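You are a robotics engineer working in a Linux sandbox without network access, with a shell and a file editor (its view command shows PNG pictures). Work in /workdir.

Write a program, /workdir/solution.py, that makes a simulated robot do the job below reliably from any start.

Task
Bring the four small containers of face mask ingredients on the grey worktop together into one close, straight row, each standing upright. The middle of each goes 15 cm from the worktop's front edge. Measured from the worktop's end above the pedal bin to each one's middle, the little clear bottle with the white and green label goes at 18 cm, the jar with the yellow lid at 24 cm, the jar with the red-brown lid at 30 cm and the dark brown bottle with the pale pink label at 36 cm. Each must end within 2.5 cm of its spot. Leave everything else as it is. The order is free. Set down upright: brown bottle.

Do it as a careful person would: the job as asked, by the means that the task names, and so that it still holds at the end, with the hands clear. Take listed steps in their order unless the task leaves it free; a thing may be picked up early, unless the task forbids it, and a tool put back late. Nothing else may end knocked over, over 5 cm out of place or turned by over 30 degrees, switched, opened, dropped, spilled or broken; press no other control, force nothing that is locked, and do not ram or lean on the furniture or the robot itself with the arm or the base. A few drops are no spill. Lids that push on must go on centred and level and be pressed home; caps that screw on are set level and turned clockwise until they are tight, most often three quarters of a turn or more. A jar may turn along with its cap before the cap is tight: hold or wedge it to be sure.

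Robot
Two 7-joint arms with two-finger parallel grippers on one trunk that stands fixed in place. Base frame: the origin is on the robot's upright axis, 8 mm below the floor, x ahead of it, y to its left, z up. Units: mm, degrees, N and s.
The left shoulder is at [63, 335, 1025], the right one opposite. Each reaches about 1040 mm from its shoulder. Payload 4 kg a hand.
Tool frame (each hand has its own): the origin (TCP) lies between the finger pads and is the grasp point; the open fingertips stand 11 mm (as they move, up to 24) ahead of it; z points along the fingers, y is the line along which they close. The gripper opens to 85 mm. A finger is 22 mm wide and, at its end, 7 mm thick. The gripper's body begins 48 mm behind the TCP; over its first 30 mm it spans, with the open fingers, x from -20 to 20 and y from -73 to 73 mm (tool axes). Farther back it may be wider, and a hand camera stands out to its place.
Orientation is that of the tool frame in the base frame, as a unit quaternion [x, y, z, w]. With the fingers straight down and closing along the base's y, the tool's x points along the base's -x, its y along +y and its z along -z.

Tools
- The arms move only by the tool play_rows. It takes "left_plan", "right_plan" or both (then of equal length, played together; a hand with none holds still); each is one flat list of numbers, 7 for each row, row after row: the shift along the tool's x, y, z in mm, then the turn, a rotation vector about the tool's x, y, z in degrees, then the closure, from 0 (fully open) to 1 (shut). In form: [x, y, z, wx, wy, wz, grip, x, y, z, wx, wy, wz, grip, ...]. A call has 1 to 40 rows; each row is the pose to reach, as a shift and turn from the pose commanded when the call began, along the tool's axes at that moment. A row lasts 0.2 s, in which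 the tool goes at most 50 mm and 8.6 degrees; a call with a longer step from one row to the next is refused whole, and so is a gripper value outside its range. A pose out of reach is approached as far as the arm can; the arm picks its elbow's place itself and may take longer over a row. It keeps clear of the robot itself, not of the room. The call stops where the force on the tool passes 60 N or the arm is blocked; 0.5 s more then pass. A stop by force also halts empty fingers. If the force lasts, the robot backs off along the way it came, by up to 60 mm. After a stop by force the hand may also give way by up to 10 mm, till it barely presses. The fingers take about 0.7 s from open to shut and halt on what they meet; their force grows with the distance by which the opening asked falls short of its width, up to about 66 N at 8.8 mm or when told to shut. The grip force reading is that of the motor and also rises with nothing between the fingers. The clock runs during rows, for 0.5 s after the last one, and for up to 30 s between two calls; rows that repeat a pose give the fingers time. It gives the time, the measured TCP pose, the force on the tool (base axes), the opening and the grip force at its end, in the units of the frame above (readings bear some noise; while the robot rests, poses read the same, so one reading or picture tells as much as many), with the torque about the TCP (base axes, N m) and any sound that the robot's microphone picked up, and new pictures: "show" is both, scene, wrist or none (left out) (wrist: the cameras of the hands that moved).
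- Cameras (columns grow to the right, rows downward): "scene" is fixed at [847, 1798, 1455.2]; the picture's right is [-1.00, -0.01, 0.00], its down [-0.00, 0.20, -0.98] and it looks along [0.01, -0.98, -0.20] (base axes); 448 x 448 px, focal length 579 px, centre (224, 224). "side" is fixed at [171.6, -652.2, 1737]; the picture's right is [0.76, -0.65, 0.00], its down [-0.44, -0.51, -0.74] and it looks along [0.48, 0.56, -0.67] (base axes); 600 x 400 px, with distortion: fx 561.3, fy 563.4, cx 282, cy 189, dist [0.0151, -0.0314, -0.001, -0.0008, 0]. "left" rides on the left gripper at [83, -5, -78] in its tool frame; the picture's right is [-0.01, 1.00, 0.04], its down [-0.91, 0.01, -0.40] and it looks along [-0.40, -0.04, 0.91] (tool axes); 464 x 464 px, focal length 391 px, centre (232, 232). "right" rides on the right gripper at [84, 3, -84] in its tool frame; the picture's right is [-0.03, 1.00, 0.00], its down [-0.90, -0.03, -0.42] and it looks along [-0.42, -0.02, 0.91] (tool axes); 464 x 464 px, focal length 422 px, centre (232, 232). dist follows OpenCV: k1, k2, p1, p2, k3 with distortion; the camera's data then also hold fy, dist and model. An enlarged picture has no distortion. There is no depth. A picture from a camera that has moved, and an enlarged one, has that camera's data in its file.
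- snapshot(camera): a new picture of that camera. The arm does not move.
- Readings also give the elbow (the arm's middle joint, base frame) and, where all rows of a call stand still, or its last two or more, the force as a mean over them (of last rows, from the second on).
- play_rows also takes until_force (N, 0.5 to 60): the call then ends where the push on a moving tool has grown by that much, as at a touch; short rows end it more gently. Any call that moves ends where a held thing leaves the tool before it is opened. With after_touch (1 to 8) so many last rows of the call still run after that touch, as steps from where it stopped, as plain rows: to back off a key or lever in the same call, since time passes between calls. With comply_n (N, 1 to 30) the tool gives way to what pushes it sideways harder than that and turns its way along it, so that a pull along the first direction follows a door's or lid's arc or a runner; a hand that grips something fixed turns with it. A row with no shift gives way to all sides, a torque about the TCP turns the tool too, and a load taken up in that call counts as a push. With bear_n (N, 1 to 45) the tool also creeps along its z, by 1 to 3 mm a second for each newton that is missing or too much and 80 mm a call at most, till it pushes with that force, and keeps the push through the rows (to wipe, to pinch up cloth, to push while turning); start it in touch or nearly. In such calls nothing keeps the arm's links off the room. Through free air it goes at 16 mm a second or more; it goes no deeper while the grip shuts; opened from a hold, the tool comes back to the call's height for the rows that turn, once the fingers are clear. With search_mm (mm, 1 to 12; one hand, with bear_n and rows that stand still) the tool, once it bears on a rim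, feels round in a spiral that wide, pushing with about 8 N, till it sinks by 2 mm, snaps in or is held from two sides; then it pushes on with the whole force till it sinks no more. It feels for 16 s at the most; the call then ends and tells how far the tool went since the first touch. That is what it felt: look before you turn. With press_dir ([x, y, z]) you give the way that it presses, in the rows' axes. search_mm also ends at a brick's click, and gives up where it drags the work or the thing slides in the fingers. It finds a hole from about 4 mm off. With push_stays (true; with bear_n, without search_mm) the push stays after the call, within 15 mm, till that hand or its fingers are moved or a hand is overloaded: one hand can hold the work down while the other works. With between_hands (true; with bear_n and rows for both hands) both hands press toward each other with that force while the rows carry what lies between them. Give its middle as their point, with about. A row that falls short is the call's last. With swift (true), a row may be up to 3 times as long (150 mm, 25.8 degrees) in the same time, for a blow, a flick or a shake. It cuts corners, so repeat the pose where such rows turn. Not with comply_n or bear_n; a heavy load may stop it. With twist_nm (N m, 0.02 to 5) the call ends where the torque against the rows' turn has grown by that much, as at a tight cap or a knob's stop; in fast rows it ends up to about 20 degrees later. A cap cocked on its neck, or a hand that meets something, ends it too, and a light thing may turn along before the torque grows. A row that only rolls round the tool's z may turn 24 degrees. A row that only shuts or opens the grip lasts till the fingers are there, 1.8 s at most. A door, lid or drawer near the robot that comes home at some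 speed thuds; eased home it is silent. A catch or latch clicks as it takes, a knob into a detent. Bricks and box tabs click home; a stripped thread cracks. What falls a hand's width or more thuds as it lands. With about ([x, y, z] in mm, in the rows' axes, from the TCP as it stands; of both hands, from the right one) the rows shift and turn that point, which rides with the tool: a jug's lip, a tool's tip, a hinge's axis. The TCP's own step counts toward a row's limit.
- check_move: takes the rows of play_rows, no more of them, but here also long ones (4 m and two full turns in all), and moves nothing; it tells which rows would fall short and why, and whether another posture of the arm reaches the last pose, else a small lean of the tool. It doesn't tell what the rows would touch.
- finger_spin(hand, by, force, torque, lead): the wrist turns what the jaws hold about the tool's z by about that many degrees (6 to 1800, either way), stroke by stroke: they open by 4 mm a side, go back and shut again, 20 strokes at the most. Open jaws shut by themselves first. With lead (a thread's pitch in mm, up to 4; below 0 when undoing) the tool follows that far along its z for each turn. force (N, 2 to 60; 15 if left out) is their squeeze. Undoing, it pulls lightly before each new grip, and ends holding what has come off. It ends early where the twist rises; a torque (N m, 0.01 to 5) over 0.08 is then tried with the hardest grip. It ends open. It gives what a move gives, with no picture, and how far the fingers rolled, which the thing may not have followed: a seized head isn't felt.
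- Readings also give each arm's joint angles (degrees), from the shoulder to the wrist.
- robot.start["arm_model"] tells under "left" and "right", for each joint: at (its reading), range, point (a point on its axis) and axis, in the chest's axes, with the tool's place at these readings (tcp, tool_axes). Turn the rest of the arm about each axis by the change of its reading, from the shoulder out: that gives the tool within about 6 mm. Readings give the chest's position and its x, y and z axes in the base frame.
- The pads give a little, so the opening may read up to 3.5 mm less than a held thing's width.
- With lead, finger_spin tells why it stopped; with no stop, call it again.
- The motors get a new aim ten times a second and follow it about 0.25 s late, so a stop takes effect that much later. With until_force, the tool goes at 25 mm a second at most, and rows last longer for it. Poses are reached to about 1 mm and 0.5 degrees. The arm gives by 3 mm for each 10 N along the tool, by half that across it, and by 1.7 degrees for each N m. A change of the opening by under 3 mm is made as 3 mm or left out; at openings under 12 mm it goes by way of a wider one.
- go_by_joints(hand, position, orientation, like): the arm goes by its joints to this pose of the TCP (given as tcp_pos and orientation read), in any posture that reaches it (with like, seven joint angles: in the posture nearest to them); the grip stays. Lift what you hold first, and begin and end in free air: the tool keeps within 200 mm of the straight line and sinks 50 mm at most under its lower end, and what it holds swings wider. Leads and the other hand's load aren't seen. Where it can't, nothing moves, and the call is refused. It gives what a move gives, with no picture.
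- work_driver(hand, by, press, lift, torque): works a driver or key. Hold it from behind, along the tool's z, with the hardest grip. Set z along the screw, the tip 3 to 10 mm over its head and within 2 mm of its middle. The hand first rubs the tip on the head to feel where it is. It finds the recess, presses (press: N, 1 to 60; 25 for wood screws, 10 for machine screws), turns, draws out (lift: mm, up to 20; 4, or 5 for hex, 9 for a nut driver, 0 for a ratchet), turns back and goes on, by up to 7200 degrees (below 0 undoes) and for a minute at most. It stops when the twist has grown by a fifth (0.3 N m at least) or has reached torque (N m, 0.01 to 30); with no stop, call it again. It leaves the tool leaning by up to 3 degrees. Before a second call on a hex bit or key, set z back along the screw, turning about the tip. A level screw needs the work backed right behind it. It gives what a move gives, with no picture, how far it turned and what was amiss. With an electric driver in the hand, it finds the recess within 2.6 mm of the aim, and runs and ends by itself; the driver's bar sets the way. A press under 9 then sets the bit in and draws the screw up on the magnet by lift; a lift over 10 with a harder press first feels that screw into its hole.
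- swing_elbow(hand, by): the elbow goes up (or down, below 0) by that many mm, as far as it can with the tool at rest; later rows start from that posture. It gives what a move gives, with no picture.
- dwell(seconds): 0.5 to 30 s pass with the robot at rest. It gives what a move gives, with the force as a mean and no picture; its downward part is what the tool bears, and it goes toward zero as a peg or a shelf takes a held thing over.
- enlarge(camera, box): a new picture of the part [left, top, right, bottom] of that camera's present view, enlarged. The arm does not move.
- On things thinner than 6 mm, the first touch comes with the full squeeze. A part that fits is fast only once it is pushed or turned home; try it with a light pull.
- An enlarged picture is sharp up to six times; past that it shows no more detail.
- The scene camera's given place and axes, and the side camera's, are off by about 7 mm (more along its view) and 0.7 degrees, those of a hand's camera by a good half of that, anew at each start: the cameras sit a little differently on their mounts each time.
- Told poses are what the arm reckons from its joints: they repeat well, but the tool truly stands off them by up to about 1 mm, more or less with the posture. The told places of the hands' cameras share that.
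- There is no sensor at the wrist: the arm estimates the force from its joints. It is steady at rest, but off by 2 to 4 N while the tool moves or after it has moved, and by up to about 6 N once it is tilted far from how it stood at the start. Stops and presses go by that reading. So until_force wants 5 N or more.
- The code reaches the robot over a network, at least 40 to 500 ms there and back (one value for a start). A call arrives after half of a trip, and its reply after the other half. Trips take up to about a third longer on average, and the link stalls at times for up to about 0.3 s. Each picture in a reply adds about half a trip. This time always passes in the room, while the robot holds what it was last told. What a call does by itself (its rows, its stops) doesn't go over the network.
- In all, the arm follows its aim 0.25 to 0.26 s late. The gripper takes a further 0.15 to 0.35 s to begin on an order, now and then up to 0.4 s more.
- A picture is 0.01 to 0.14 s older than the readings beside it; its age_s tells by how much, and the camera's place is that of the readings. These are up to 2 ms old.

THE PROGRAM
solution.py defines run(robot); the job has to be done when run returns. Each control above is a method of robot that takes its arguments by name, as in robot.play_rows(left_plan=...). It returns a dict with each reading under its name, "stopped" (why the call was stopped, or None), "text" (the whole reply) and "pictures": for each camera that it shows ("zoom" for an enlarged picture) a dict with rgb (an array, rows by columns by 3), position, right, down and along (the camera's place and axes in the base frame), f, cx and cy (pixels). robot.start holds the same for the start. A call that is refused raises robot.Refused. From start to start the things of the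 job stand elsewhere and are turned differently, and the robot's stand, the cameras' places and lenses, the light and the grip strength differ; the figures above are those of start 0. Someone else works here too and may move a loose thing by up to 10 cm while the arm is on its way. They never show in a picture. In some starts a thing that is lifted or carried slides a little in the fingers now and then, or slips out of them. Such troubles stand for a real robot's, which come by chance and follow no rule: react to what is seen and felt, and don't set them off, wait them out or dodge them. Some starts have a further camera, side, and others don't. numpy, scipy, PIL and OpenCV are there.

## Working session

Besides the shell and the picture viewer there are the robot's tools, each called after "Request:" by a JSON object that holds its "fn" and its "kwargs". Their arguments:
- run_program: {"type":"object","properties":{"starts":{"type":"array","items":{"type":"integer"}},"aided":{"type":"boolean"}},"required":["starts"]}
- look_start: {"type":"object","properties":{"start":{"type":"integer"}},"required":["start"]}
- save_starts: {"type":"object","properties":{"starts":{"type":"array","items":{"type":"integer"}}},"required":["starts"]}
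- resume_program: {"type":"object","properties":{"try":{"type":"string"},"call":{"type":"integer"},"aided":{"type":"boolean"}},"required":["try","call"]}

Start 0 reads:
time_s: 0.0
left_tcp_pos: [349.8, 138.4, 1197.0]
left_orientation: [0.0, 1.0, 0.001, -0.001]
left_ft_force: [0.0, 0.0, 0.0]
left_moment: [0.0, 0.0, 0.0]
left_opening: 85.2
left_grasp_force: 0.0
left_joint angles: [32.1, 5.5, -1.3, 73.0, 0.2, 101.6, 146.5]
left_elbow: [96.9, 313.1, 1443.9]
right_tcp_pos: [383.9, -252.7, 1167.1]
right_orientation: [0.0, 1.0, 0.001, 0.0]
right_ft_force: [0.0, 0.0, 0.0]
right_moment: [0.0, 0.0, 0.0]
right_opening: 85.2
right_grasp_force: 0.0
right_joint angles: [-50.2, 18.7, -88.5, 80.0, 18.9, 99.0, 144.9]
right_elbow: [134.0, -437.1, 1425.0]
chest position: [-0.0, -0.1, 1024.8]
chest axes: [[1.0, 0.0, 0.0], [0.0, 1.0, 0.0], [0.0, 0.0, 1.0]]
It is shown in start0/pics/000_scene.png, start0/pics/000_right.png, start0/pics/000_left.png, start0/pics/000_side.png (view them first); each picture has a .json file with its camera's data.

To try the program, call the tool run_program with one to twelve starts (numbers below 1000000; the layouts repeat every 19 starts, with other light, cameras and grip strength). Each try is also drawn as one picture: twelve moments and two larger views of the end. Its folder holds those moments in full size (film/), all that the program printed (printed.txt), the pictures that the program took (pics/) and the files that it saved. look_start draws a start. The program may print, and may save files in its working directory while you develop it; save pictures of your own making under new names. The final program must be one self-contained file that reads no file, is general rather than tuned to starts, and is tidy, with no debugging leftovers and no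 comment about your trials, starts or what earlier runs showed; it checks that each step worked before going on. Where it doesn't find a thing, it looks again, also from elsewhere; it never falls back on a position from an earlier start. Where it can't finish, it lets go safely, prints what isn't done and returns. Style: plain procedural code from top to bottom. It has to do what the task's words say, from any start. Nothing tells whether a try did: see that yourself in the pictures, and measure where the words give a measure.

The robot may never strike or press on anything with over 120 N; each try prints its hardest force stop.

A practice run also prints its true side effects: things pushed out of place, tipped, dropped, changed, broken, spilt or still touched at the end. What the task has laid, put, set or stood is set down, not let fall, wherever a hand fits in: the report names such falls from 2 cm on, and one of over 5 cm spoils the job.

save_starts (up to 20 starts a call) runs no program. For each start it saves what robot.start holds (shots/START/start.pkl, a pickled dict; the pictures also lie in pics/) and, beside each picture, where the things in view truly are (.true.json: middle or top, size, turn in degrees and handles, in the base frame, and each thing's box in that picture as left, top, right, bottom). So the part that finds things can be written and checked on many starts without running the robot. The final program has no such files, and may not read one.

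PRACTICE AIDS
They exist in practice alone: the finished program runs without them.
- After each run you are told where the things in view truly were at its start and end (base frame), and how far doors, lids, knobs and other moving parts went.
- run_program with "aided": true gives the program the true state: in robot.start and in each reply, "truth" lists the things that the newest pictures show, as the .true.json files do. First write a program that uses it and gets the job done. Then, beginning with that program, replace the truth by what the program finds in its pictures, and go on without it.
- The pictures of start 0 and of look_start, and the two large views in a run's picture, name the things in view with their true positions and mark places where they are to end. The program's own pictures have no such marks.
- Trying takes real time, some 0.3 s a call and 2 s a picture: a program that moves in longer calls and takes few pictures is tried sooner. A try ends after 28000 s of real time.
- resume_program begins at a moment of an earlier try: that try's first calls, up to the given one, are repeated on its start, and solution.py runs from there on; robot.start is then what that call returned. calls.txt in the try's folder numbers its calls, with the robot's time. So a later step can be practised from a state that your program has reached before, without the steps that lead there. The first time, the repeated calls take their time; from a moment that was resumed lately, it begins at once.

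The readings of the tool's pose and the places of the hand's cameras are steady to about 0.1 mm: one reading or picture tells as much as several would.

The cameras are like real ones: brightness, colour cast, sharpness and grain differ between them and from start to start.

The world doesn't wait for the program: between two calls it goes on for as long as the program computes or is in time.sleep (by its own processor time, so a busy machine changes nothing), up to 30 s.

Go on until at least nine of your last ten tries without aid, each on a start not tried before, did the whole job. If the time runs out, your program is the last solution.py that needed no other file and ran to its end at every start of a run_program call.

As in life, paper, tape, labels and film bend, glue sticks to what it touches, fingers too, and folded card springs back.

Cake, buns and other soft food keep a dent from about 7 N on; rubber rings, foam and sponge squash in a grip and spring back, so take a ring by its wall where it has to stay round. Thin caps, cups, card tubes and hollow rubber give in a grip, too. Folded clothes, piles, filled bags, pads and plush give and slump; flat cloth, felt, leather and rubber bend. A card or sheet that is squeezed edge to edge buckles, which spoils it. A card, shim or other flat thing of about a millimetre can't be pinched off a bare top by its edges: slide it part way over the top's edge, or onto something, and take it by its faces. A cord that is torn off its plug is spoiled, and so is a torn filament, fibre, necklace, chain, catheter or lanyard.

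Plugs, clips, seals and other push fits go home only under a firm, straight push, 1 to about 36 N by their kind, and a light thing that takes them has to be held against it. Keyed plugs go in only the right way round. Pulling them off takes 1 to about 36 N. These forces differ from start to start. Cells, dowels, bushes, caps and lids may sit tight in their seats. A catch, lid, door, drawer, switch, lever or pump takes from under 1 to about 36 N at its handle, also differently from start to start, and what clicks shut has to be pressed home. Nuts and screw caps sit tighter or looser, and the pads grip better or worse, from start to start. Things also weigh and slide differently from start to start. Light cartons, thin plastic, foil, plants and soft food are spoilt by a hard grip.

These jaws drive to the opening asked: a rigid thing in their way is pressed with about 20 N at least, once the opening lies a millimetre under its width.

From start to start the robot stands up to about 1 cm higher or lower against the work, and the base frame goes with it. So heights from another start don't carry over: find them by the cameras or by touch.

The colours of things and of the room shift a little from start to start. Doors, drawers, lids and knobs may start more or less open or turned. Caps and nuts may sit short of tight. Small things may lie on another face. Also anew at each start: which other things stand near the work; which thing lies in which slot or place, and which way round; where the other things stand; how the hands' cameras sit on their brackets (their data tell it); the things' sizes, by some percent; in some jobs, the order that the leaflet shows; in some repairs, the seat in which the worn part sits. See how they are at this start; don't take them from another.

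```bash
cd /workdir; ls -laR . | head -50; for f in start0/pics/*.json; do echo $f; cat $f; echo; done
```

```text
.:
total 16
drwxr-xr-x  4 agent agent 4096 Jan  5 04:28 .
drwxr-xr-x 22 root  root  4096 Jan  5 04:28 ..
drwxr-xr-x  2 agent agent 4096 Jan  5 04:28 pics
drwxr-xr-x  3 agent agent 4096 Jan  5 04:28 start0

./pics:
total 8
drwxr-xr-x 2 agent agent 4096 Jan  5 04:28 .
drwxr-xr-x 4 agent agent 4096 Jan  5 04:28 ..

./start0:
total 12
drwxr-xr-x 3 agent agent 4096 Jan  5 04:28 .
drwxr-xr-x 4 agent agent 4096 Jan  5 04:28 ..
drwxr-xr-x 2 agent agent 4096 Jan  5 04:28 pics

./start0/pics:
total 1284
drwxr-xr-x 2 agent agent   4096 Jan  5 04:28 .
drwxr-xr-x 3 agent agent   4096 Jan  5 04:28 ..
-rw-r--r-- 1 agent agent    196 Jan  1  1970 000_left.json
-rw-r--r-- 1 agent agent 309402 Jan  1  1970 000_left.png
-rw-r--r-- 1 agent agent    197 Jan  1  1970 000_right.json
-rw-r--r-- 1 agent agent 314818 Jan  1  1970 000_right.png
-rw-r--r-- 1 agent agent    198 Jan  1  1970 000_scene.json
-rw-r--r-- 1 agent agent 267636 Jan  1  1970 000_scene.png
-rw-r--r-- 1 agent agent    275 Jan  1  1970 000_side.json
-rw-r--r-- 1 agent agent 391687 Jan  1  1970 000_side.png
start0/pics/000_left.json
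{"position": [267.2, 133.5, 1275.7], "right": [0.0062, 0.9992, -0.0391], "down": [0.9151, 0.0101, 0.4032], "along": [0.4033, -0.0383, -0.9143], "f": 391.4, "cx": 232.0, "cy": 232.0, "age_s": 0.02}
start0/pics/000_right.json
{"position": [300.1, -249.6, 1250.9], "right": [0.0353, 0.9994, 0.0015], "down": [0.9043, -0.0326, 0.4256], "along": [0.4253, -0.0136, -0.905], "f": 422.1, "cx": 232.0, "cy": 232.0, "age_s": 0.027}
start0/pics/000_scene.json
{"position": [847.0, 1798.0, 1455.2], "right": [-0.9999, -0.0137, 0.0], "down": [-0.0027, 0.1998, -0.9798], "along": [0.0134, -0.9797, -0.1998], "f": 578.6, "cx": 224.0, "cy": 224.0, "age_s": 0.032}
start0/pics/000_side.json
{"position": [171.6, -652.2, 1737.0], "right": [0.7599, -0.6501, 0.0], "down": [-0.4367, -0.5104, -0.7408], "along": [0.4816, 0.5629, -0.6717], "f": 561.3, "cx": 282.0, "cy": 189.0, "fy": 563.4, "dist": [0.0151, -0.0314, -0.001, -0.0008, 0], "model": "radial", "age_s": 0.02}
```

View /workdir/start0/pics/000_scene.png

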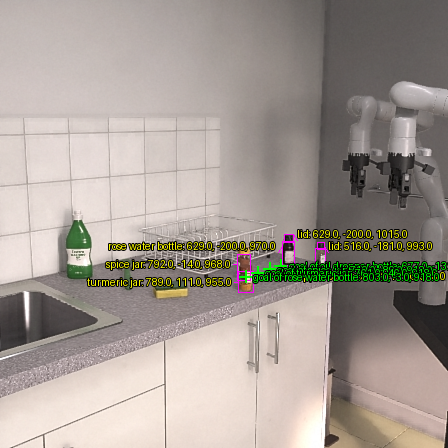

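View /workdir/start0/pics/000_right.png

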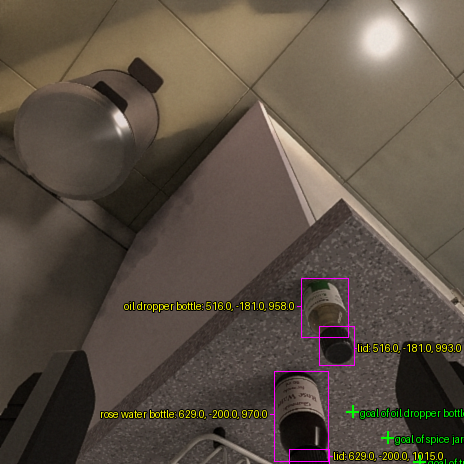

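View /workdir/start0/pics/000_left.png

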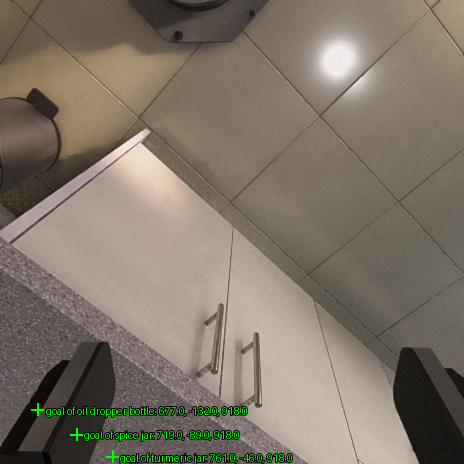

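View /workdir/start0/pics/000_side.png

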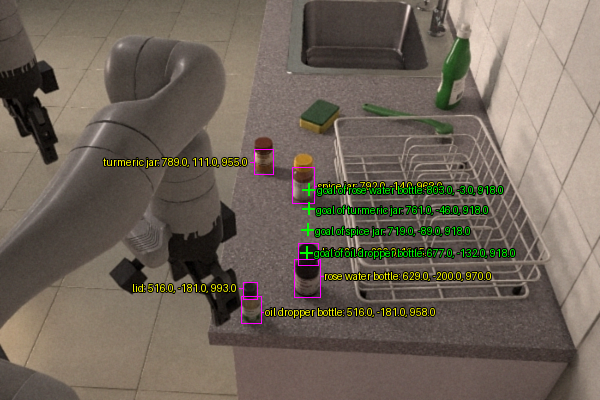

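Request:
{"fn": "save_starts", "kwargs": {"starts": [0,1,2,3,4,5,6,7,8,9,10,11,12,13,14,15,16,17,18,19]}}

```text
shots/0: start.pkl, pics/000_scene.true.json, pics/000_right.true.json, pics/000_left.true.json, pics/000_side.true.json
shots/1: start.pkl, pics/000_scene.true.json, pics/000_right.true.json, pics/000_left.true.json, pics/000_side.true.json
shots/2: start.pkl, pics/000_scene.true.json, pics/000_right.true.json, pics/000_left.true.json, pics/000_side.true.json
shots/3: start.pkl, pics/000_scene.true.json, pics/000_right.true.json, pics/000_left.true.json, pics/000_side.true.json
shots/4: start.pkl, pics/000_scene.true.json, pics/000_right.true.json, pics/000_left.true.json, pics/000_side.true.json
shots/5: start.pkl, pics/000_scene.true.json, pics/000_right.true.json, pics/000_left.true.json, pics/000_side.true.json
shots/6: start.pkl, pics/000_scene.true.json, pics/000_right.true.json, pics/000_left.true.json, pics/000_side.true.json
shots/7: start.pkl, pics/000_scene.true.json, pics/000_right.true.json, pics/000_left.true.json, pics/000_side.true.json
shots/8: start.pkl, pics/000_scene.true.json, pics/000_right.true.json, pics/000_left.true.json, pics/000_side.true.json
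shots/9: start.pkl, pics/000_scene.true.json, pics/000_right.true.json, pics/000_left.true.json, pics/000_side.true.json
shots/10: start.pkl, pics/000_scene.true.json, pics/000_right.true.json, pics/000_left.true.json, pics/000_side.true.json
shots/11: start.pkl, pics/000_scene.true.json, pics/000_right.true.json, pics/000_left.true.json, pics/000_side.true.json
shots/12: start.pkl, pics/000_scene.true.json, pics/000_right.true.json, pics/000_left.true.json, pics/000_side.true.json
shots/13: start.pkl, pics/000_scene.true.json, pics/000_right.true.json, pics/000_left.true.json, pics/000_side.true.json
shots/14: start.pkl, pics/000_scene.true.json, pics/000_right.true.json, pics/000_left.true.json, pics/000_side.true.json
shots/15: start.pkl, pics/000_scene.true.json, pics/000_right.true.json, pics/000_left.true.json, pics/000_side.true.json
shots/16: start.pkl, pics/000_scene.true.json, pics/000_right.true.json, pics/000_left.true.json, pics/000_side.true.json
shots/17: start.pkl, pics/000_scene.true.json, pics/000_right.true.json, pics/000_left.true.json, pics/000_side.true.json
shots/18: start.pkl, pics/000_scene.true.json, pics/000_right.true.json, pics/000_left.true.json, pics/000_side.true.json
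shots/19: start.pkl, pics/000_scene.true.json, pics/000_right.true.json, pics/000_left.true.json, pics/000_side.true.json
```

```bash
cd /workdir; ls -R shots | head -40; nproc; free -g; python3 -c "import cv2, scipy, numpy; print(cv2.__version__, scipy.__version__, numpy.__version__)"; pip list 2>/dev/null
```

```text
shots:
0
1
10
11
12
13
14
15
16
17
18
19
2
3
4
5
6
7
8
9

shots/0:
pics
start.pkl

shots/0/pics:
000_left.json
000_left.png
000_left.true.json
000_right.json
000_right.png
000_right.true.json
000_scene.json
000_scene.png
000_scene.true.json
000_side.json
000_side.png
000_side.true.json

2
               total        used        free      shared  buff/cache   available
Mem:               3           0           3           0           0           3
Swap:              0           0           0
4.12.0 1.16.1 2.3.5
```

```bash
cd /workdir; cat shots/0/pics/000_side.true.json; echo; cat shots/0/pics/000_scene.true.json; echo; python3 -c "
import pickle
d=pickle.load(open('shots/0/start.pkl','rb'))
for k,v in d.items():
    if k!='pictures': print(k, v)
for k,v in d['pictures'].items(): print(k, {a:(b if a!='rgb' else b.shape) for a,b in v.items()})
"; python3 --version
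```

```text
{"time_s": 0.0, "things": [{"name": "oil dropper bottle", "centre": [516.0, -181.0, 958.0], "size": [32.0, 32.0, 80.0], "yaw": -44.0, "tilt": 0, "foot_top_z": [918.0, 998.0], "box": [241, 296, 261, 323]}, {"name": "right sink unit worktop", "top": [952.0, -76.0, 918.0], "size": [822.0, 596.0], "yaw": -134.0}, {"name": "spice jar", "centre": [792.0, -14.0, 968.0], "size": [43.0, 43.0, 100.0], "yaw": 17.0, "tilt": 0, "foot_top_z": [918.0, 1018.0], "box": [292, 167, 314, 203]}, {"name": "turmeric jar", "centre": [789.0, 111.0, 955.0], "size": [42.0, 42.0, 73.0], "yaw": -44.0, "tilt": 0, "foot_top_z": [918.0, 991.0], "box": [254, 149, 273, 174]}, {"name": "rose water bottle", "centre": [629.0, -200.0, 970.0], "size": [43.0, 43.0, 103.0], "yaw": -75.0, "tilt": 0, "foot_top_z": [918.0, 1021.0], "box": [294, 259, 320, 297]}, {"name": "lid", "centre": [516.0, -181.0, 993.0], "size": [24.0, 24.0, 18.0], "yaw": -44.0, "tilt": 0, "foot_top_z": [984.0, 1002.0], "box": [243, 282, 257, 299]}, {"name": "lid", "centre": [629.0, -200.0, 1015.0], "size": [33.0, 33.0, 20.0], "yaw": -75.0, "tilt": 0, "foot_top_z": [1005.0, 1025.0], "box": [298, 243, 318, 265]}]}
{"time_s": 0.0, "things": [{"name": "oil dropper bottle", "centre": [516.0, -181.0, 958.0], "size": [32.0, 32.0, 80.0], "yaw": -44.0, "tilt": 0, "foot_top_z": [918.0, 998.0], "box": [315, 248, 325, 267]}, {"name": "right sink unit worktop", "top": [952.0, -76.0, 918.0], "size": [822.0, 596.0], "yaw": -134.0}, {"name": "spice jar", "centre": [792.0, -14.0, 968.0], "size": [43.0, 43.0, 100.0], "yaw": 17.0, "tilt": 0, "foot_top_z": [918.0, 1018.0], "box": [237, 254, 250, 280]}, {"name": "turmeric jar", "centre": [789.0, 111.0, 955.0], "size": [42.0, 42.0, 73.0], "yaw": -44.0, "tilt": 0, "foot_top_z": [918.0, 991.0], "box":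 [238, 271, 253, 292]}, {"name": "rose water bottle", "centre": [629.0, -200.0, 970.0], "size": [43.0, 43.0, 103.0], "yaw": -75.0, "tilt": 0, "foot_top_z": [918.0, 1021.0], "box": [282, 241, 294, 265]}, {"name": "lid", "centre": [516.0, -181.0, 993.0], "size": [24.0, 24.0, 18.0], "yaw": -44.0, "tilt": 0, "foot_top_z": [984.0, 1002.0], "box": [317, 242, 324, 249]}, {"name": "lid", "centre": [629.0, -200.0, 1015.0], "size": [33.0, 33.0, 20.0], "yaw": -75.0, "tilt": 0, "foot_top_z": [1005.0, 1025.0], "box": [284, 234, 293, 242]}]}
stopped None
text time_s: 0.0
left_tcp_pos: [349.8, 138.4, 1197.0]
left_orientation: [0.0, 1.0, 0.001, -0.001]
left_ft_force: [0.0, 0.0, 0.0]
left_moment: [0.0, 0.0, 0.0]
left_opening: 85.2
left_grasp_force: 0.0
left_joint angles: [32.1, 5.5, -1.3, 73.0, 0.2, 101.6, 146.5]
left_elbow: [96.9, 313.1, 1443.9]
right_tcp_pos: [383.9, -252.7, 1167.1]
right_orientation: [0.0, 1.0, 0.001, 0.0]
right_ft_force: [0.0, 0.0, 0.0]
right_moment: [0.0, 0.0, 0.0]
right_opening: 85.2
right_grasp_force: 0.0
right_joint angles: [-50.2, 18.7, -88.5, 80.0, 18.9, 99.0, 144.9]
right_elbow: [134.0, -437.1, 1425.0]
chest position: [-0.0, -0.1, 1024.8]
chest axes: [[1.0, 0.0, 0.0], [0.0, 1.0, 0.0], [0.0, 0.0, 1.0]]
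time_s 0.0
left_tcp_pos [349.8, 138.4, 1197.0]
left_orientation [0.0, 1.0, 0.001, -0.001]
left_ft_force [0.0, 0.0, 0.0]
left_moment [0.0, 0.0, 0.0]
left_opening 85.2
left_grasp_force 0.0
left_joint angles [32.1, 5.5, -1.3, 73.0, 0.2, 101.6, 146.5]
left_elbow [96.9, 313.1, 1443.9]
right_tcp_pos [383.9, -252.7, 1167.1]
right_orientation [0.0, 1.0, 0.001, 0.0]
right_ft_force [0.0, 0.0, 0.0]
right_moment [0.0, 0.0, 0.0]
right_opening 85.2
right_grasp_force 0.0
right_joint angles [-50.2, 18.7, -88.5, 80.0, 18.9, 99.0, 144.9]
right_elbow [134.0, -437.1, 1425.0]
chest position [-0.0, -0.1, 1024.8]
chest axes [[1.0, 0.0, 0.0], [0.0, 1.0, 0.0], [0.0, 0.0, 1.0]]
arm_model {'left': {'at': [32.13, 5.48, -1.32, 72.98, 0.15, 101.64, 146.55], 'range': [[-175.0, 175.0], [-126.0, 126.0], [-175.0, 175.0], [2.0, 145.0], [-175.0, 175.0], [-117.0, 117.0], [-175.0, 175.0]], 'point': [[60.0, 330.0, -128.4], [62.9, 334.5, 0.0], [83.3, 329.3, 209.4], [96.8, 313.2, 418.8], [263.7, 195.4, 460.6], [350.2, 138.1, 481.8], [350.0, 138.2, 314.3]], 'axis': [[0.0, 0.0, -1.0], [0.5319, 0.8468, 0.0], [0.0809, -0.0508, 0.9954], [0.5512, 0.8344, -0.0022], [0.8178, -0.5397, 0.2001], [0.5507, 0.8347, 0.0004], [-0.0012, 0.0013, -1.0]], 'slides': [False, False, False, False, False, False, False], 'tcp': [349.8, 138.4, 172.3], 'tool_axes': [[-1.0, -0.0006, 0.0012], [-0.0006, 1.0, 0.0013], [-0.0012, 0.0013, -1.0]]}, 'right': {'at': [-50.22, 18.73, -88.48, 79.97, 18.92, 98.95, 144.93], 'range': [[-175.0, 175.0], [-126.0, 126.0], [-175.0, 175.0], [2.0, 145.0], [-175.0, 175.0], [-117.0, 117.0], [-175.0, 175.0]], 'point': [[60.0, -330.0, -128.4], [55.9, -333.4, 0.0], [94.2, -389.4, 199.2], [133.7, -436.6, 400.5], [298.4, -313.5, 435.2], [383.9, -253.2, 451.8], [383.9, -252.9, 284.3]], 'axis': [[0.0, 0.0, 1.0], [0.7685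, 0.6398, 0.0], [-0.2055, 0.2468, -0.947], [-0.5853, 0.7445, 0.3211], [-0.8081, -0.5678, -0.1565], [-0.575, 0.8181, 0.0008], [-0.0002, -0.0012, 1.0]], 'slides': [False, False, False, False, False, False, False], 'tcp': [383.9, -252.7, 142.3], 'tool_axes': [[-1.0, -0.0005, -0.0002], [-0.0005, 1.0, 0.0012], [0.0002, 0.0012, -1.0]]}}
scene {'position': array([ 847. , 1798. , 1455.2]), 'right': array([-0.9999, -0.0137,  0.    ]), 'down': array([-0.0027,  0.1998, -0.9798]), 'along': array([ 0.0134, -0.9797, -0.1998]), 'f': 578.6, 'cx': 224.0, 'cy': 224.0, 'age_s': 0.032, 'rgb': (448, 448, 3)}
right {'position': array([ 300.1, -249.6, 1250.9]), 'right': array([0.0353, 0.9994, 0.0015]), 'down': array([ 0.9043, -0.0326,  0.4256]), 'along': array([ 0.4253, -0.0136, -0.905 ]), 'f': 422.1, 'cx': 232.0, 'cy': 232.0, 'age_s': 0.027, 'rgb': (464, 464, 3)}
left {'position': array([ 267.2,  133.5, 1275.7]), 'right': array([ 0.0062,  0.9992, -0.0391]), 'down': array([0.9151, 0.0101, 0.4032]), 'along': array([ 0.4033, -0.0383, -0.9143]), 'f': 391.4, 'cx': 232.0, 'cy': 232.0, 'age_s': 0.02, 'rgb': (464, 464, 3)}
side {'position': array([ 171.6, -652.2, 1737. ]), 'right': array([ 0.7599, -0.6501,  0.    ]), 'down': array([-0.4367, -0.5104, -0.7408]), 'along': array([ 0.4816,  0.5629, -0.6717]), 'f': 561.3, 'cx': 282.0, 'cy': 189.0, 'fy': 563.4, 'dist': array([ 0.0151, -0.0314, -0.001 , -0.0008,  0.    ]), 'model': 'radial', 'age_s': 0.02, 'rgb': (400, 600, 3)}
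Python 3.13.15
```

```bash
cd /workdir; mkdir -p dev; cat > dev/mont.py <<'E'
import sys, cv2, numpy as np
def montage(ims, cols, labels=None):
    h=max(i.shape[0] for i in ims); w=max(i.shape[1] for i in ims)
    rows=(len(ims)+cols-1)//cols
    M=np.zeros((rows*h,cols*w,3),np.uint8)
    for k,i in enumerate(ims):
        r,c=divmod(k,cols)
        M[r*h:r*h+i.shape[0],c*w:c*w+i.shape[1]]=i
        if labels: cv2.putText(M,str(labels[k]),(c*w+4,r*h+16),0,0.55,(0,255,255),1)
    return M
if __name__=='__main__':
    out=sys.argv[1]; cols=int(sys.argv[2]); fs=sys.argv[3:]
    cv2.imwrite(out,montage([cv2.imread(f) for f in fs],cols,[f[-30:] for f in fs]))
E
python3 dev/mont.py dev/m_side1.png 3 $(for i in 0 1 2 3 4 5 6 7 8; do echo shots/$i/pics/000_side.png; done)
python3 dev/mont.py dev/m_side2.png 3 $(for i in 9 10 11 12 13 14 15 16 17 18 19; do echo shots/$i/pics/000_side.png; done)
python3 dev/mont.py dev/m_right.png 5 $(for i in $(seq 0 19); do echo shots/$i/pics/000_right.png; done)
python3 dev/mont.py dev/m_scene.png 5 $(for i in $(seq 0 19); do echo shots/$i/pics/000_scene.png; done)
```

```text
(no output)
```

View /workdir/dev/m_side1.png

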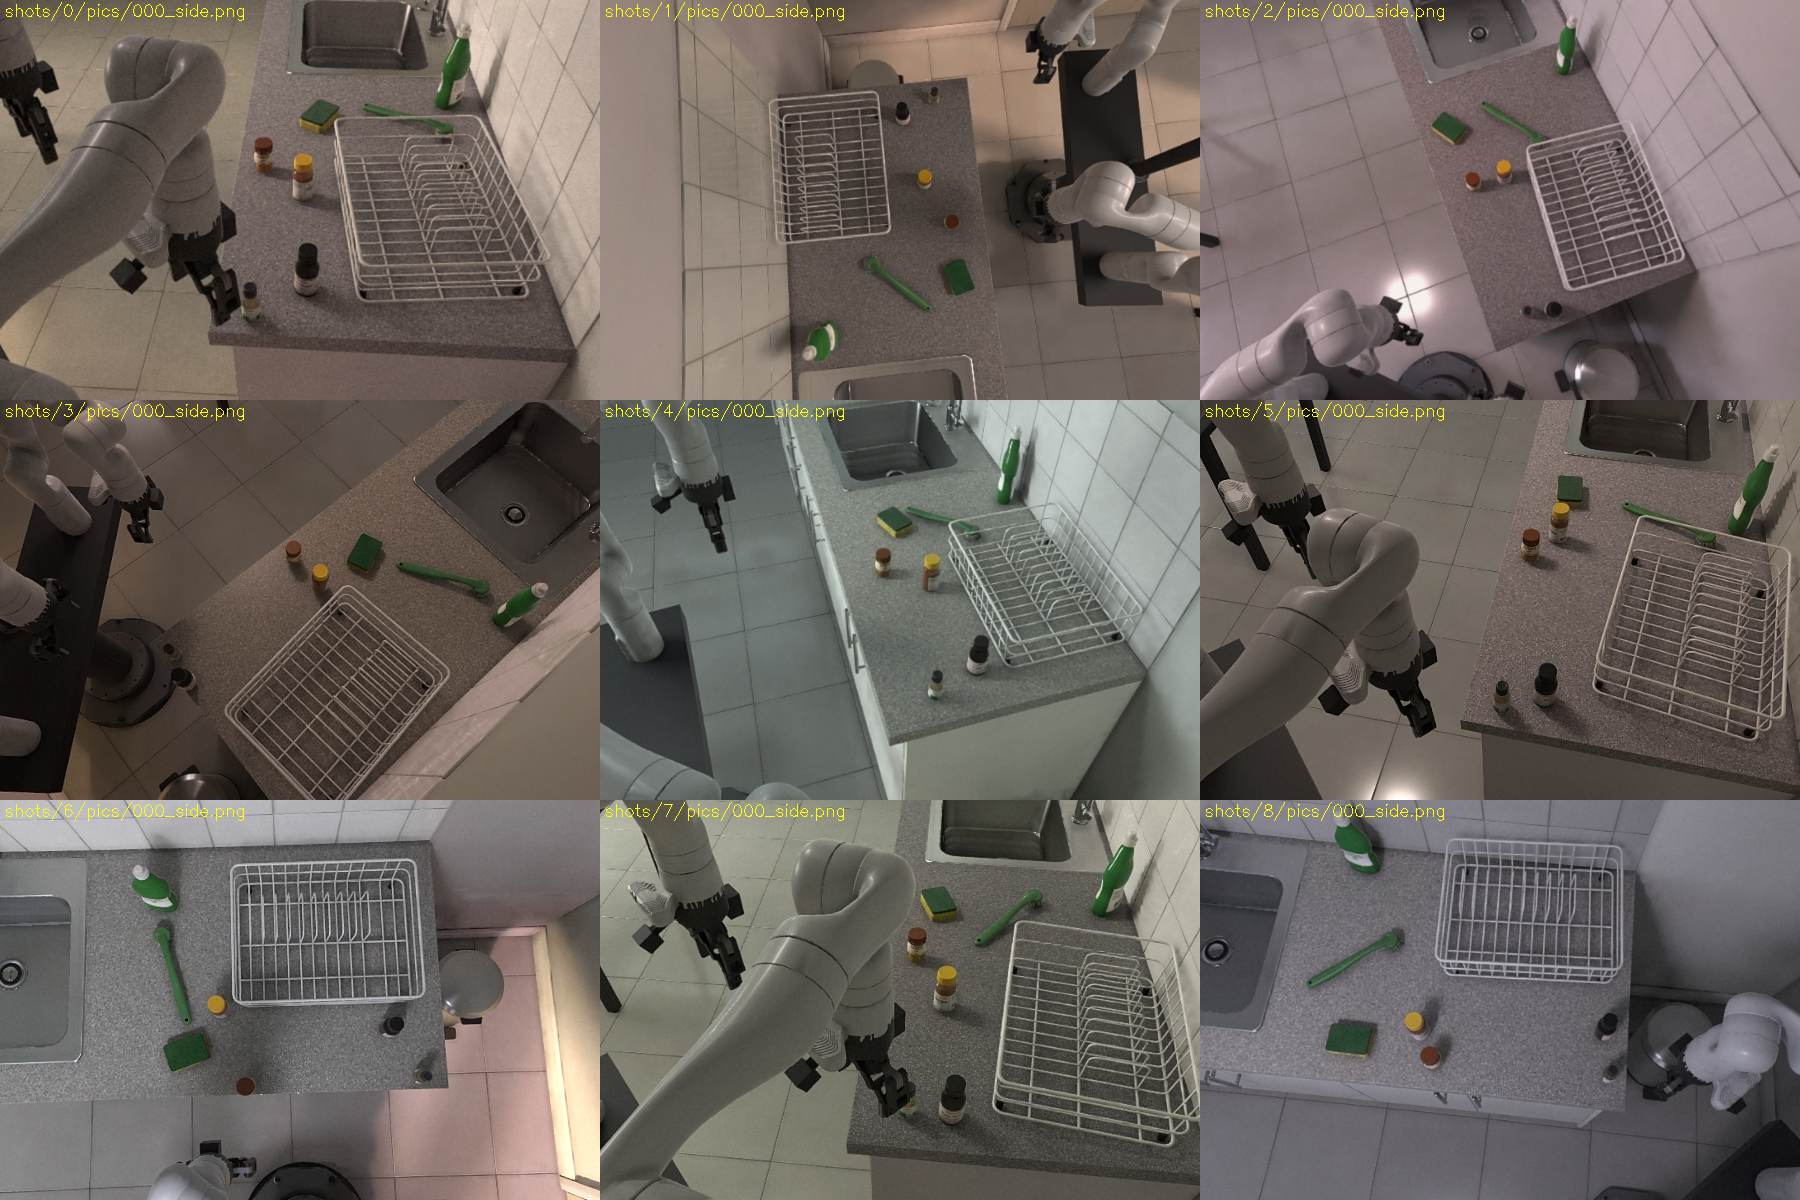

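View /workdir/dev/m_side2.png

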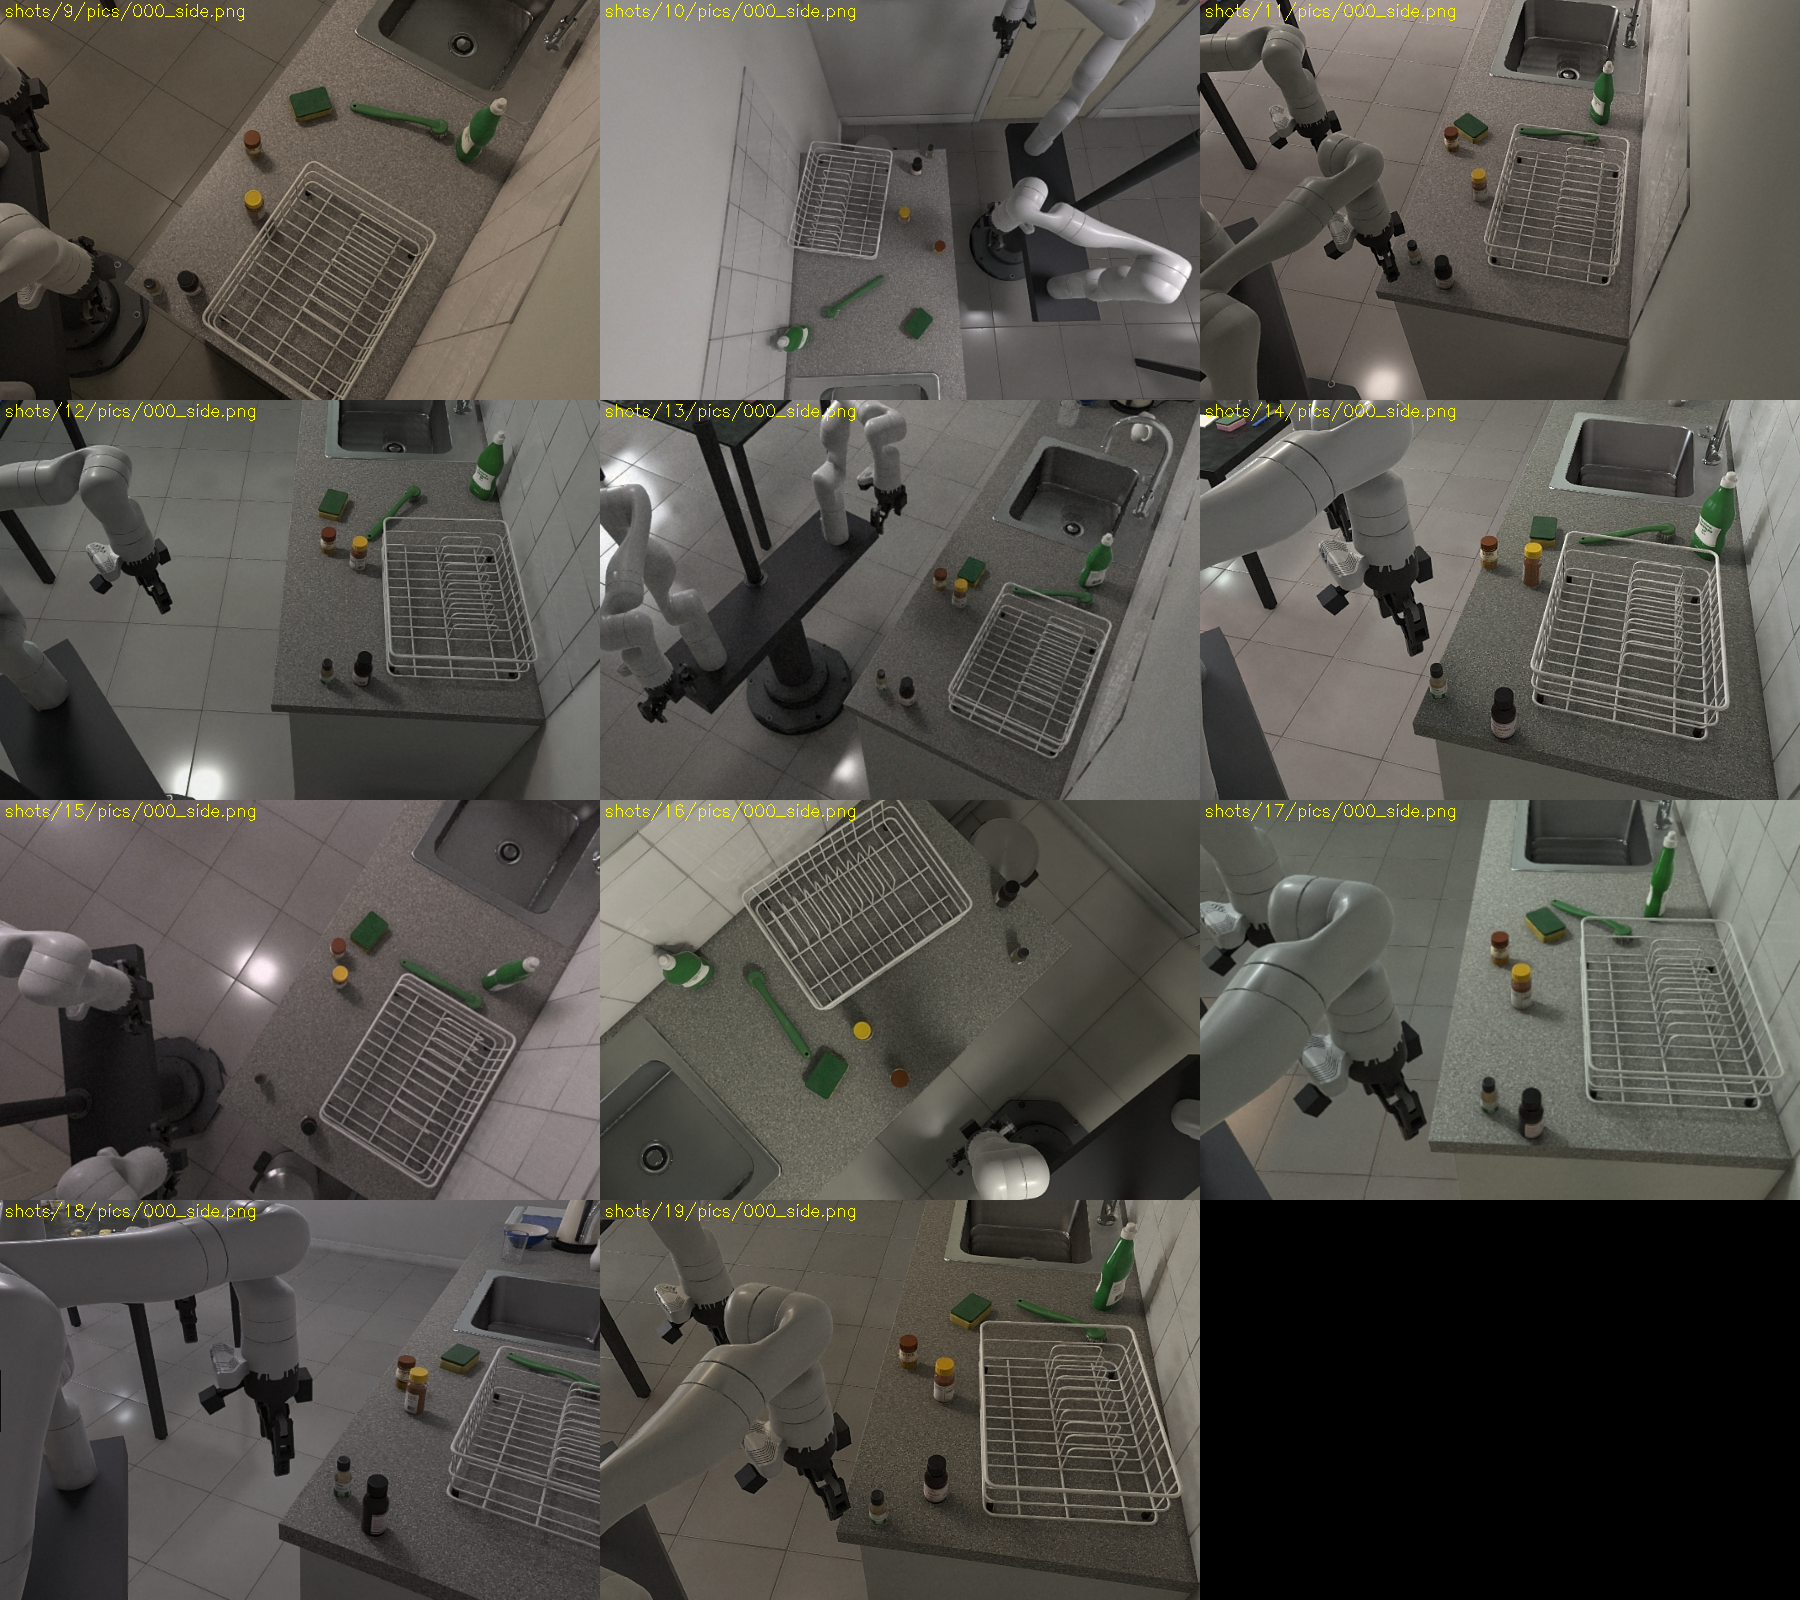

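View /workdir/dev/m_right.png

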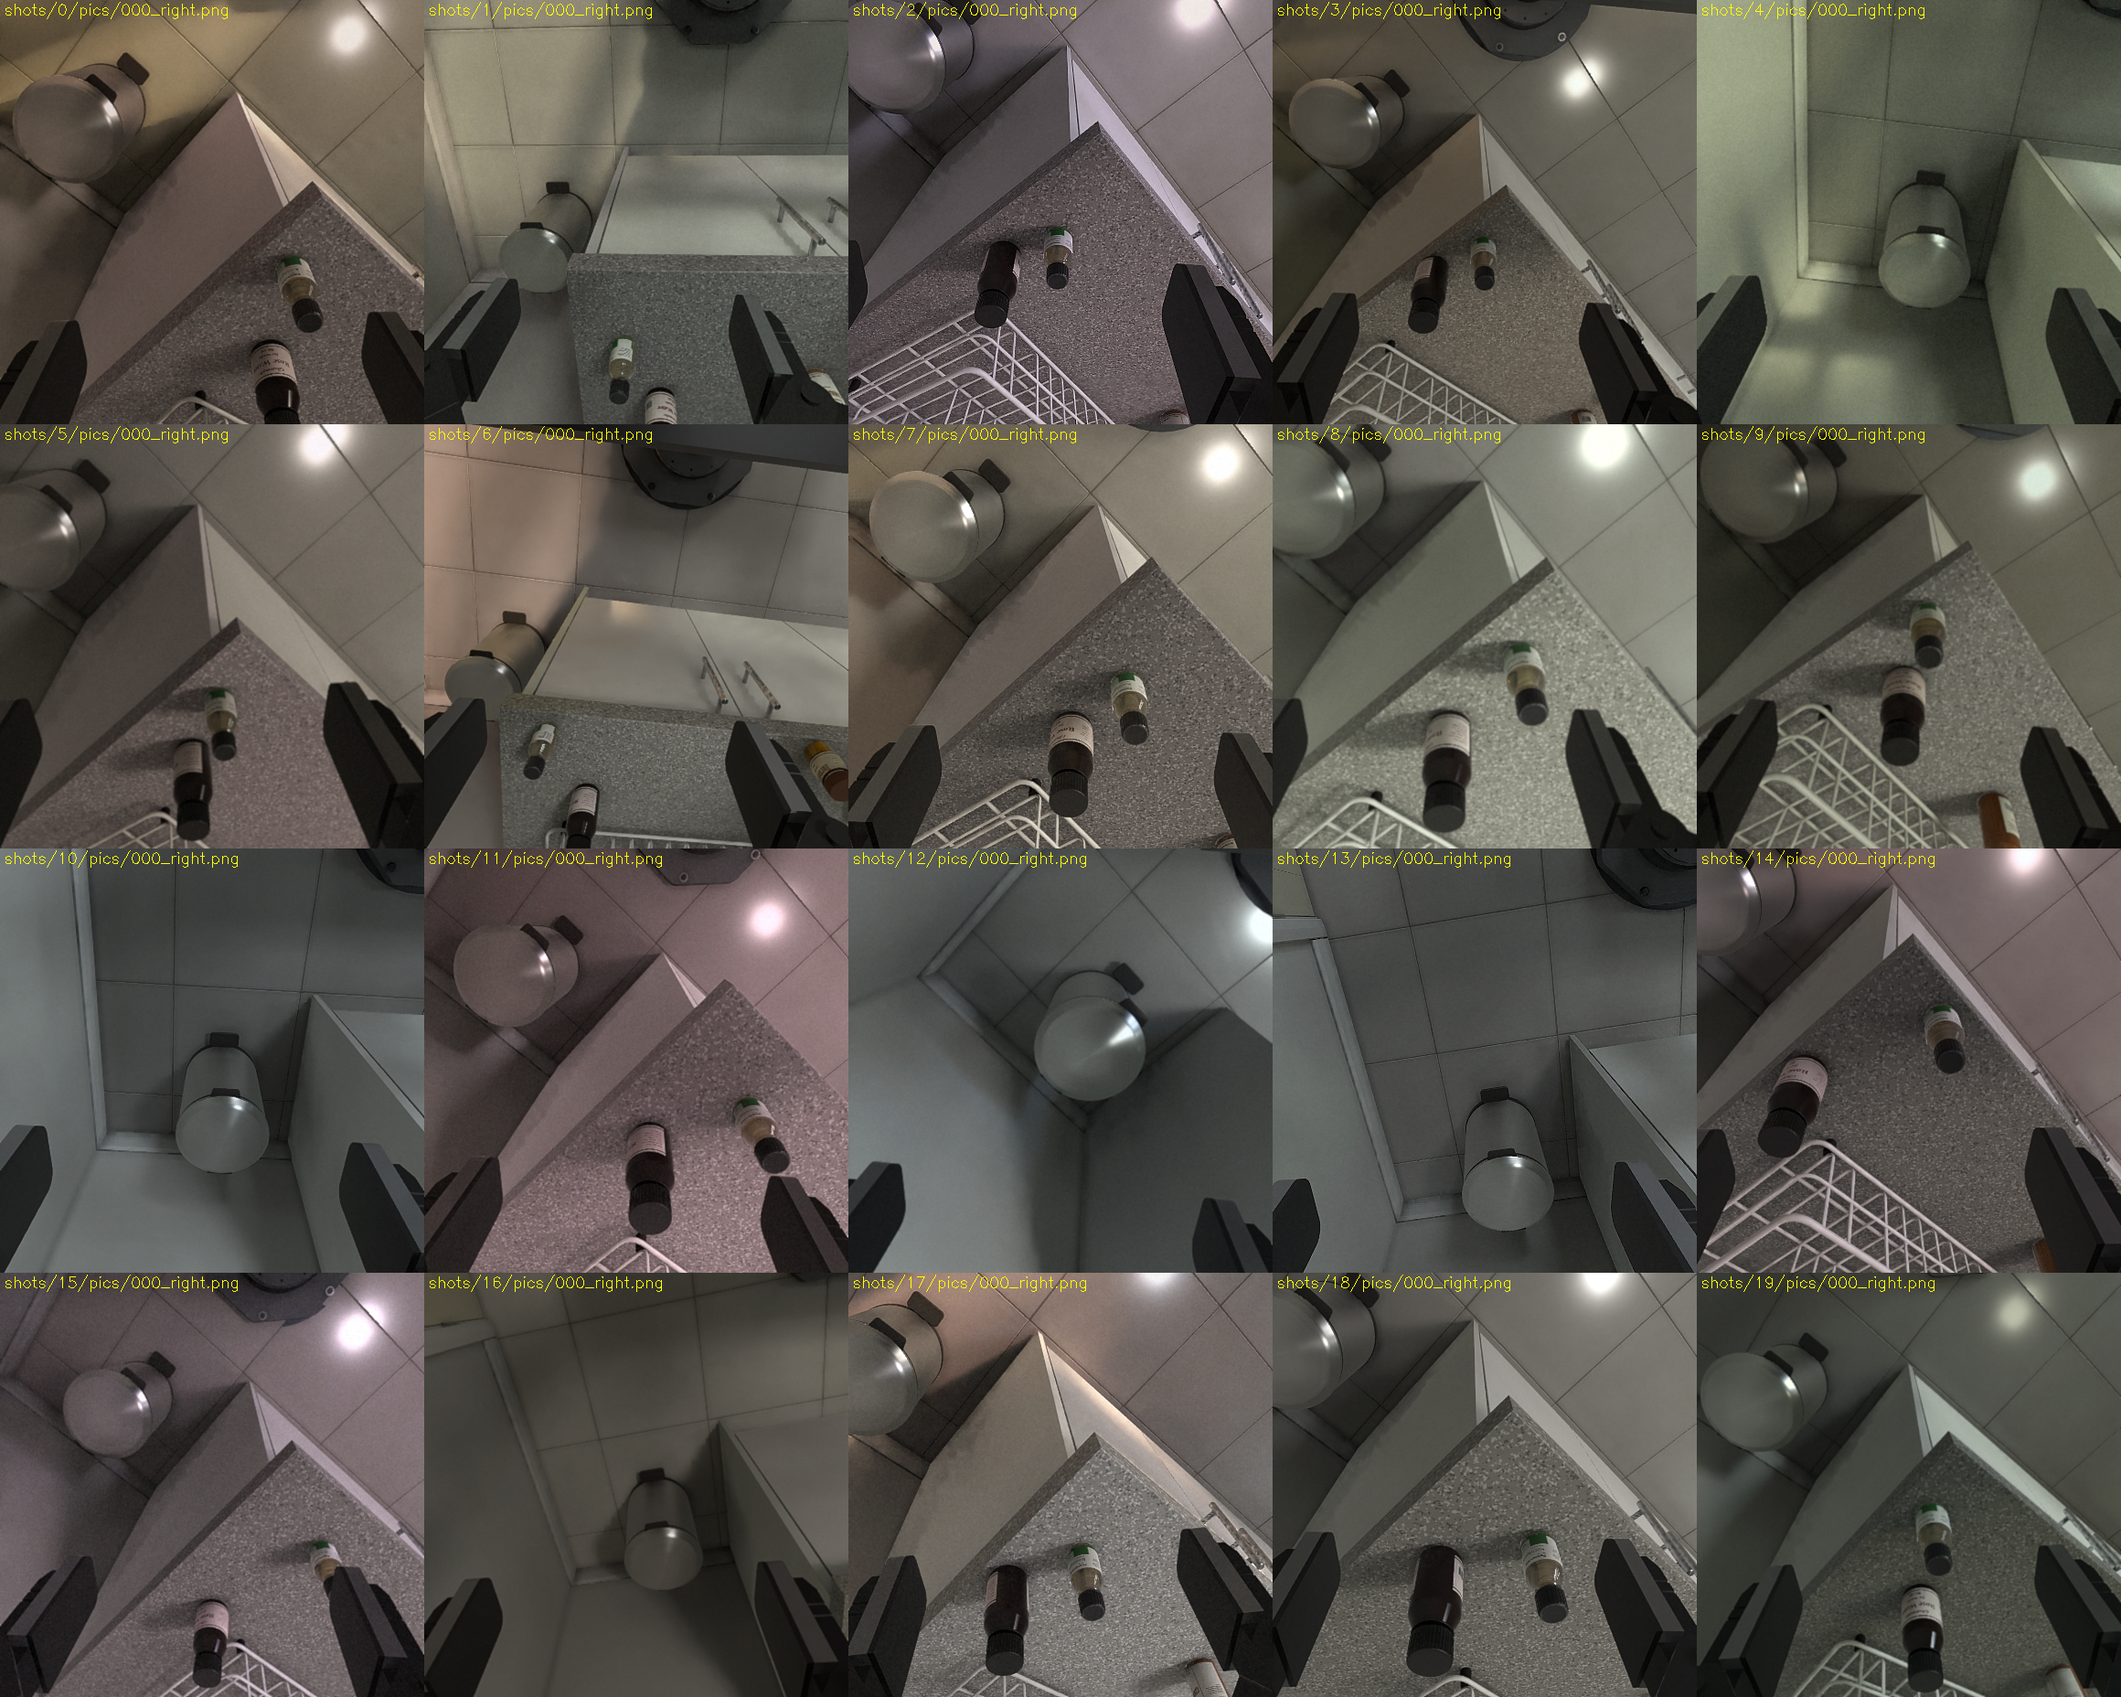

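```bash
cd /workdir; cat > dev/truths.py <<'E'
import json,glob,pickle,numpy as np,sys
def truth(s):
    T={}
    for f in glob.glob(f'/workdir/shots/{s}/pics/*.true.json'):
        for t in json.load(open(f))['things']:
            n=t['name']
            if n=='lid': n='lid%d'%t['size'][0]
            T[n]=t
    return T
if __name__=='__main__':
  for s in sys.argv[1:]:
    T=truth(s); d=pickle.load(open(f'shots/{s}/start.pkl','rb'))
    w=T['right sink unit worktop']
    a=np.radians(w['yaw']); u=-np.array([np.cos(a),np.sin(a)]); v=np.array([u[1],-u[0]])
    c=np.array(w['top'][:2])-u*w['size'][0]/2-v*w['size'][1]/2
    print(s,list(d['pictures']),'corner',c.round(),'z',w['top'][2],'yaw',w['yaw'],w['size'],'R',d['right_tcp_pos'],'L',d['left_tcp_pos'])
    print('   ',' | '.join('%s (%d,%d) %dx%d'%(n[:6],(np.array(t['centre'][:2])-c)@u,(np.array(t['centre'][:2])-c)@v,t['size'][0],t['size'][2]) for n,t in sorted(T.items()) if 'centre' in t and not n.startswith('lid')))
E
python3 dev/truths.py $(seq 0 19)
```

```text
0 ['scene', 'right', 'left', 'side'] corner [ 452. -165.] z 918.0 yaw -134.0 [822.0, 596.0] R [383.9, -252.7, 1167.1] L [349.8, 138.4, 1197.0]
    oil dr (32,57) 32x80 | rose w (97,151) 43x103 | spice  (344,139) 43x100 | turmer (432,50) 42x73
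1 ['scene', 'right', 'left', 'side'] corner [ 566. -293.] z 912.0 yaw -86.0 [822.0, 596.0] R [408.2, -210.4, 1152.3] L [422.4, 181.3, 1151.6]Traceback (most recent call last):
  File "/workdir/dev/truths.py", line 17, in <module>
    print('   ',' | '.join('%s (%d,%d) %dx%d'%(n[:6],(np.array(t['centre'][:2])-c)@u,(np.array(t['centre'][:2])-c)@v,t['size'][0],t['size'][2]) for n,t in sorted(T.items()) if 'centre' in t and not n.startswith('lid')))
                ~~~~~~~~~~^^^^^^^^^^^^^^^^^^^^^^^^^^^^^^^^^^^^^^^^^^^^^^^^^^^^^^^^^^^^^^^^^^^^^^^^^^^^^^^^^^^^^^^^^^^^^^^^^^^^^^^^^^^^^^^^^^^^^^^^^^^^^^^^^^^^^^^^^^^^^^^^^^^^^^^^^^^^^^^^^^^^^^^^^^^^^^^^^^^^^^^^^^^^^^^^
  File "/workdir/dev/truths.py", line 17, in <genexpr>
    print('   ',' | '.join('%s (%d,%d) %dx%d'%(n[:6],(np.array(t['centre'][:2])-c)@u,(np.array(t['centre'][:2])-c)@v,t['size'][0],t['size'][2]) for n,t in sorted(T.items()) if 'centre' in t and not n.startswith('lid')))
                                                                                                                     ~^^^^^^^^
KeyError: 'size'
```

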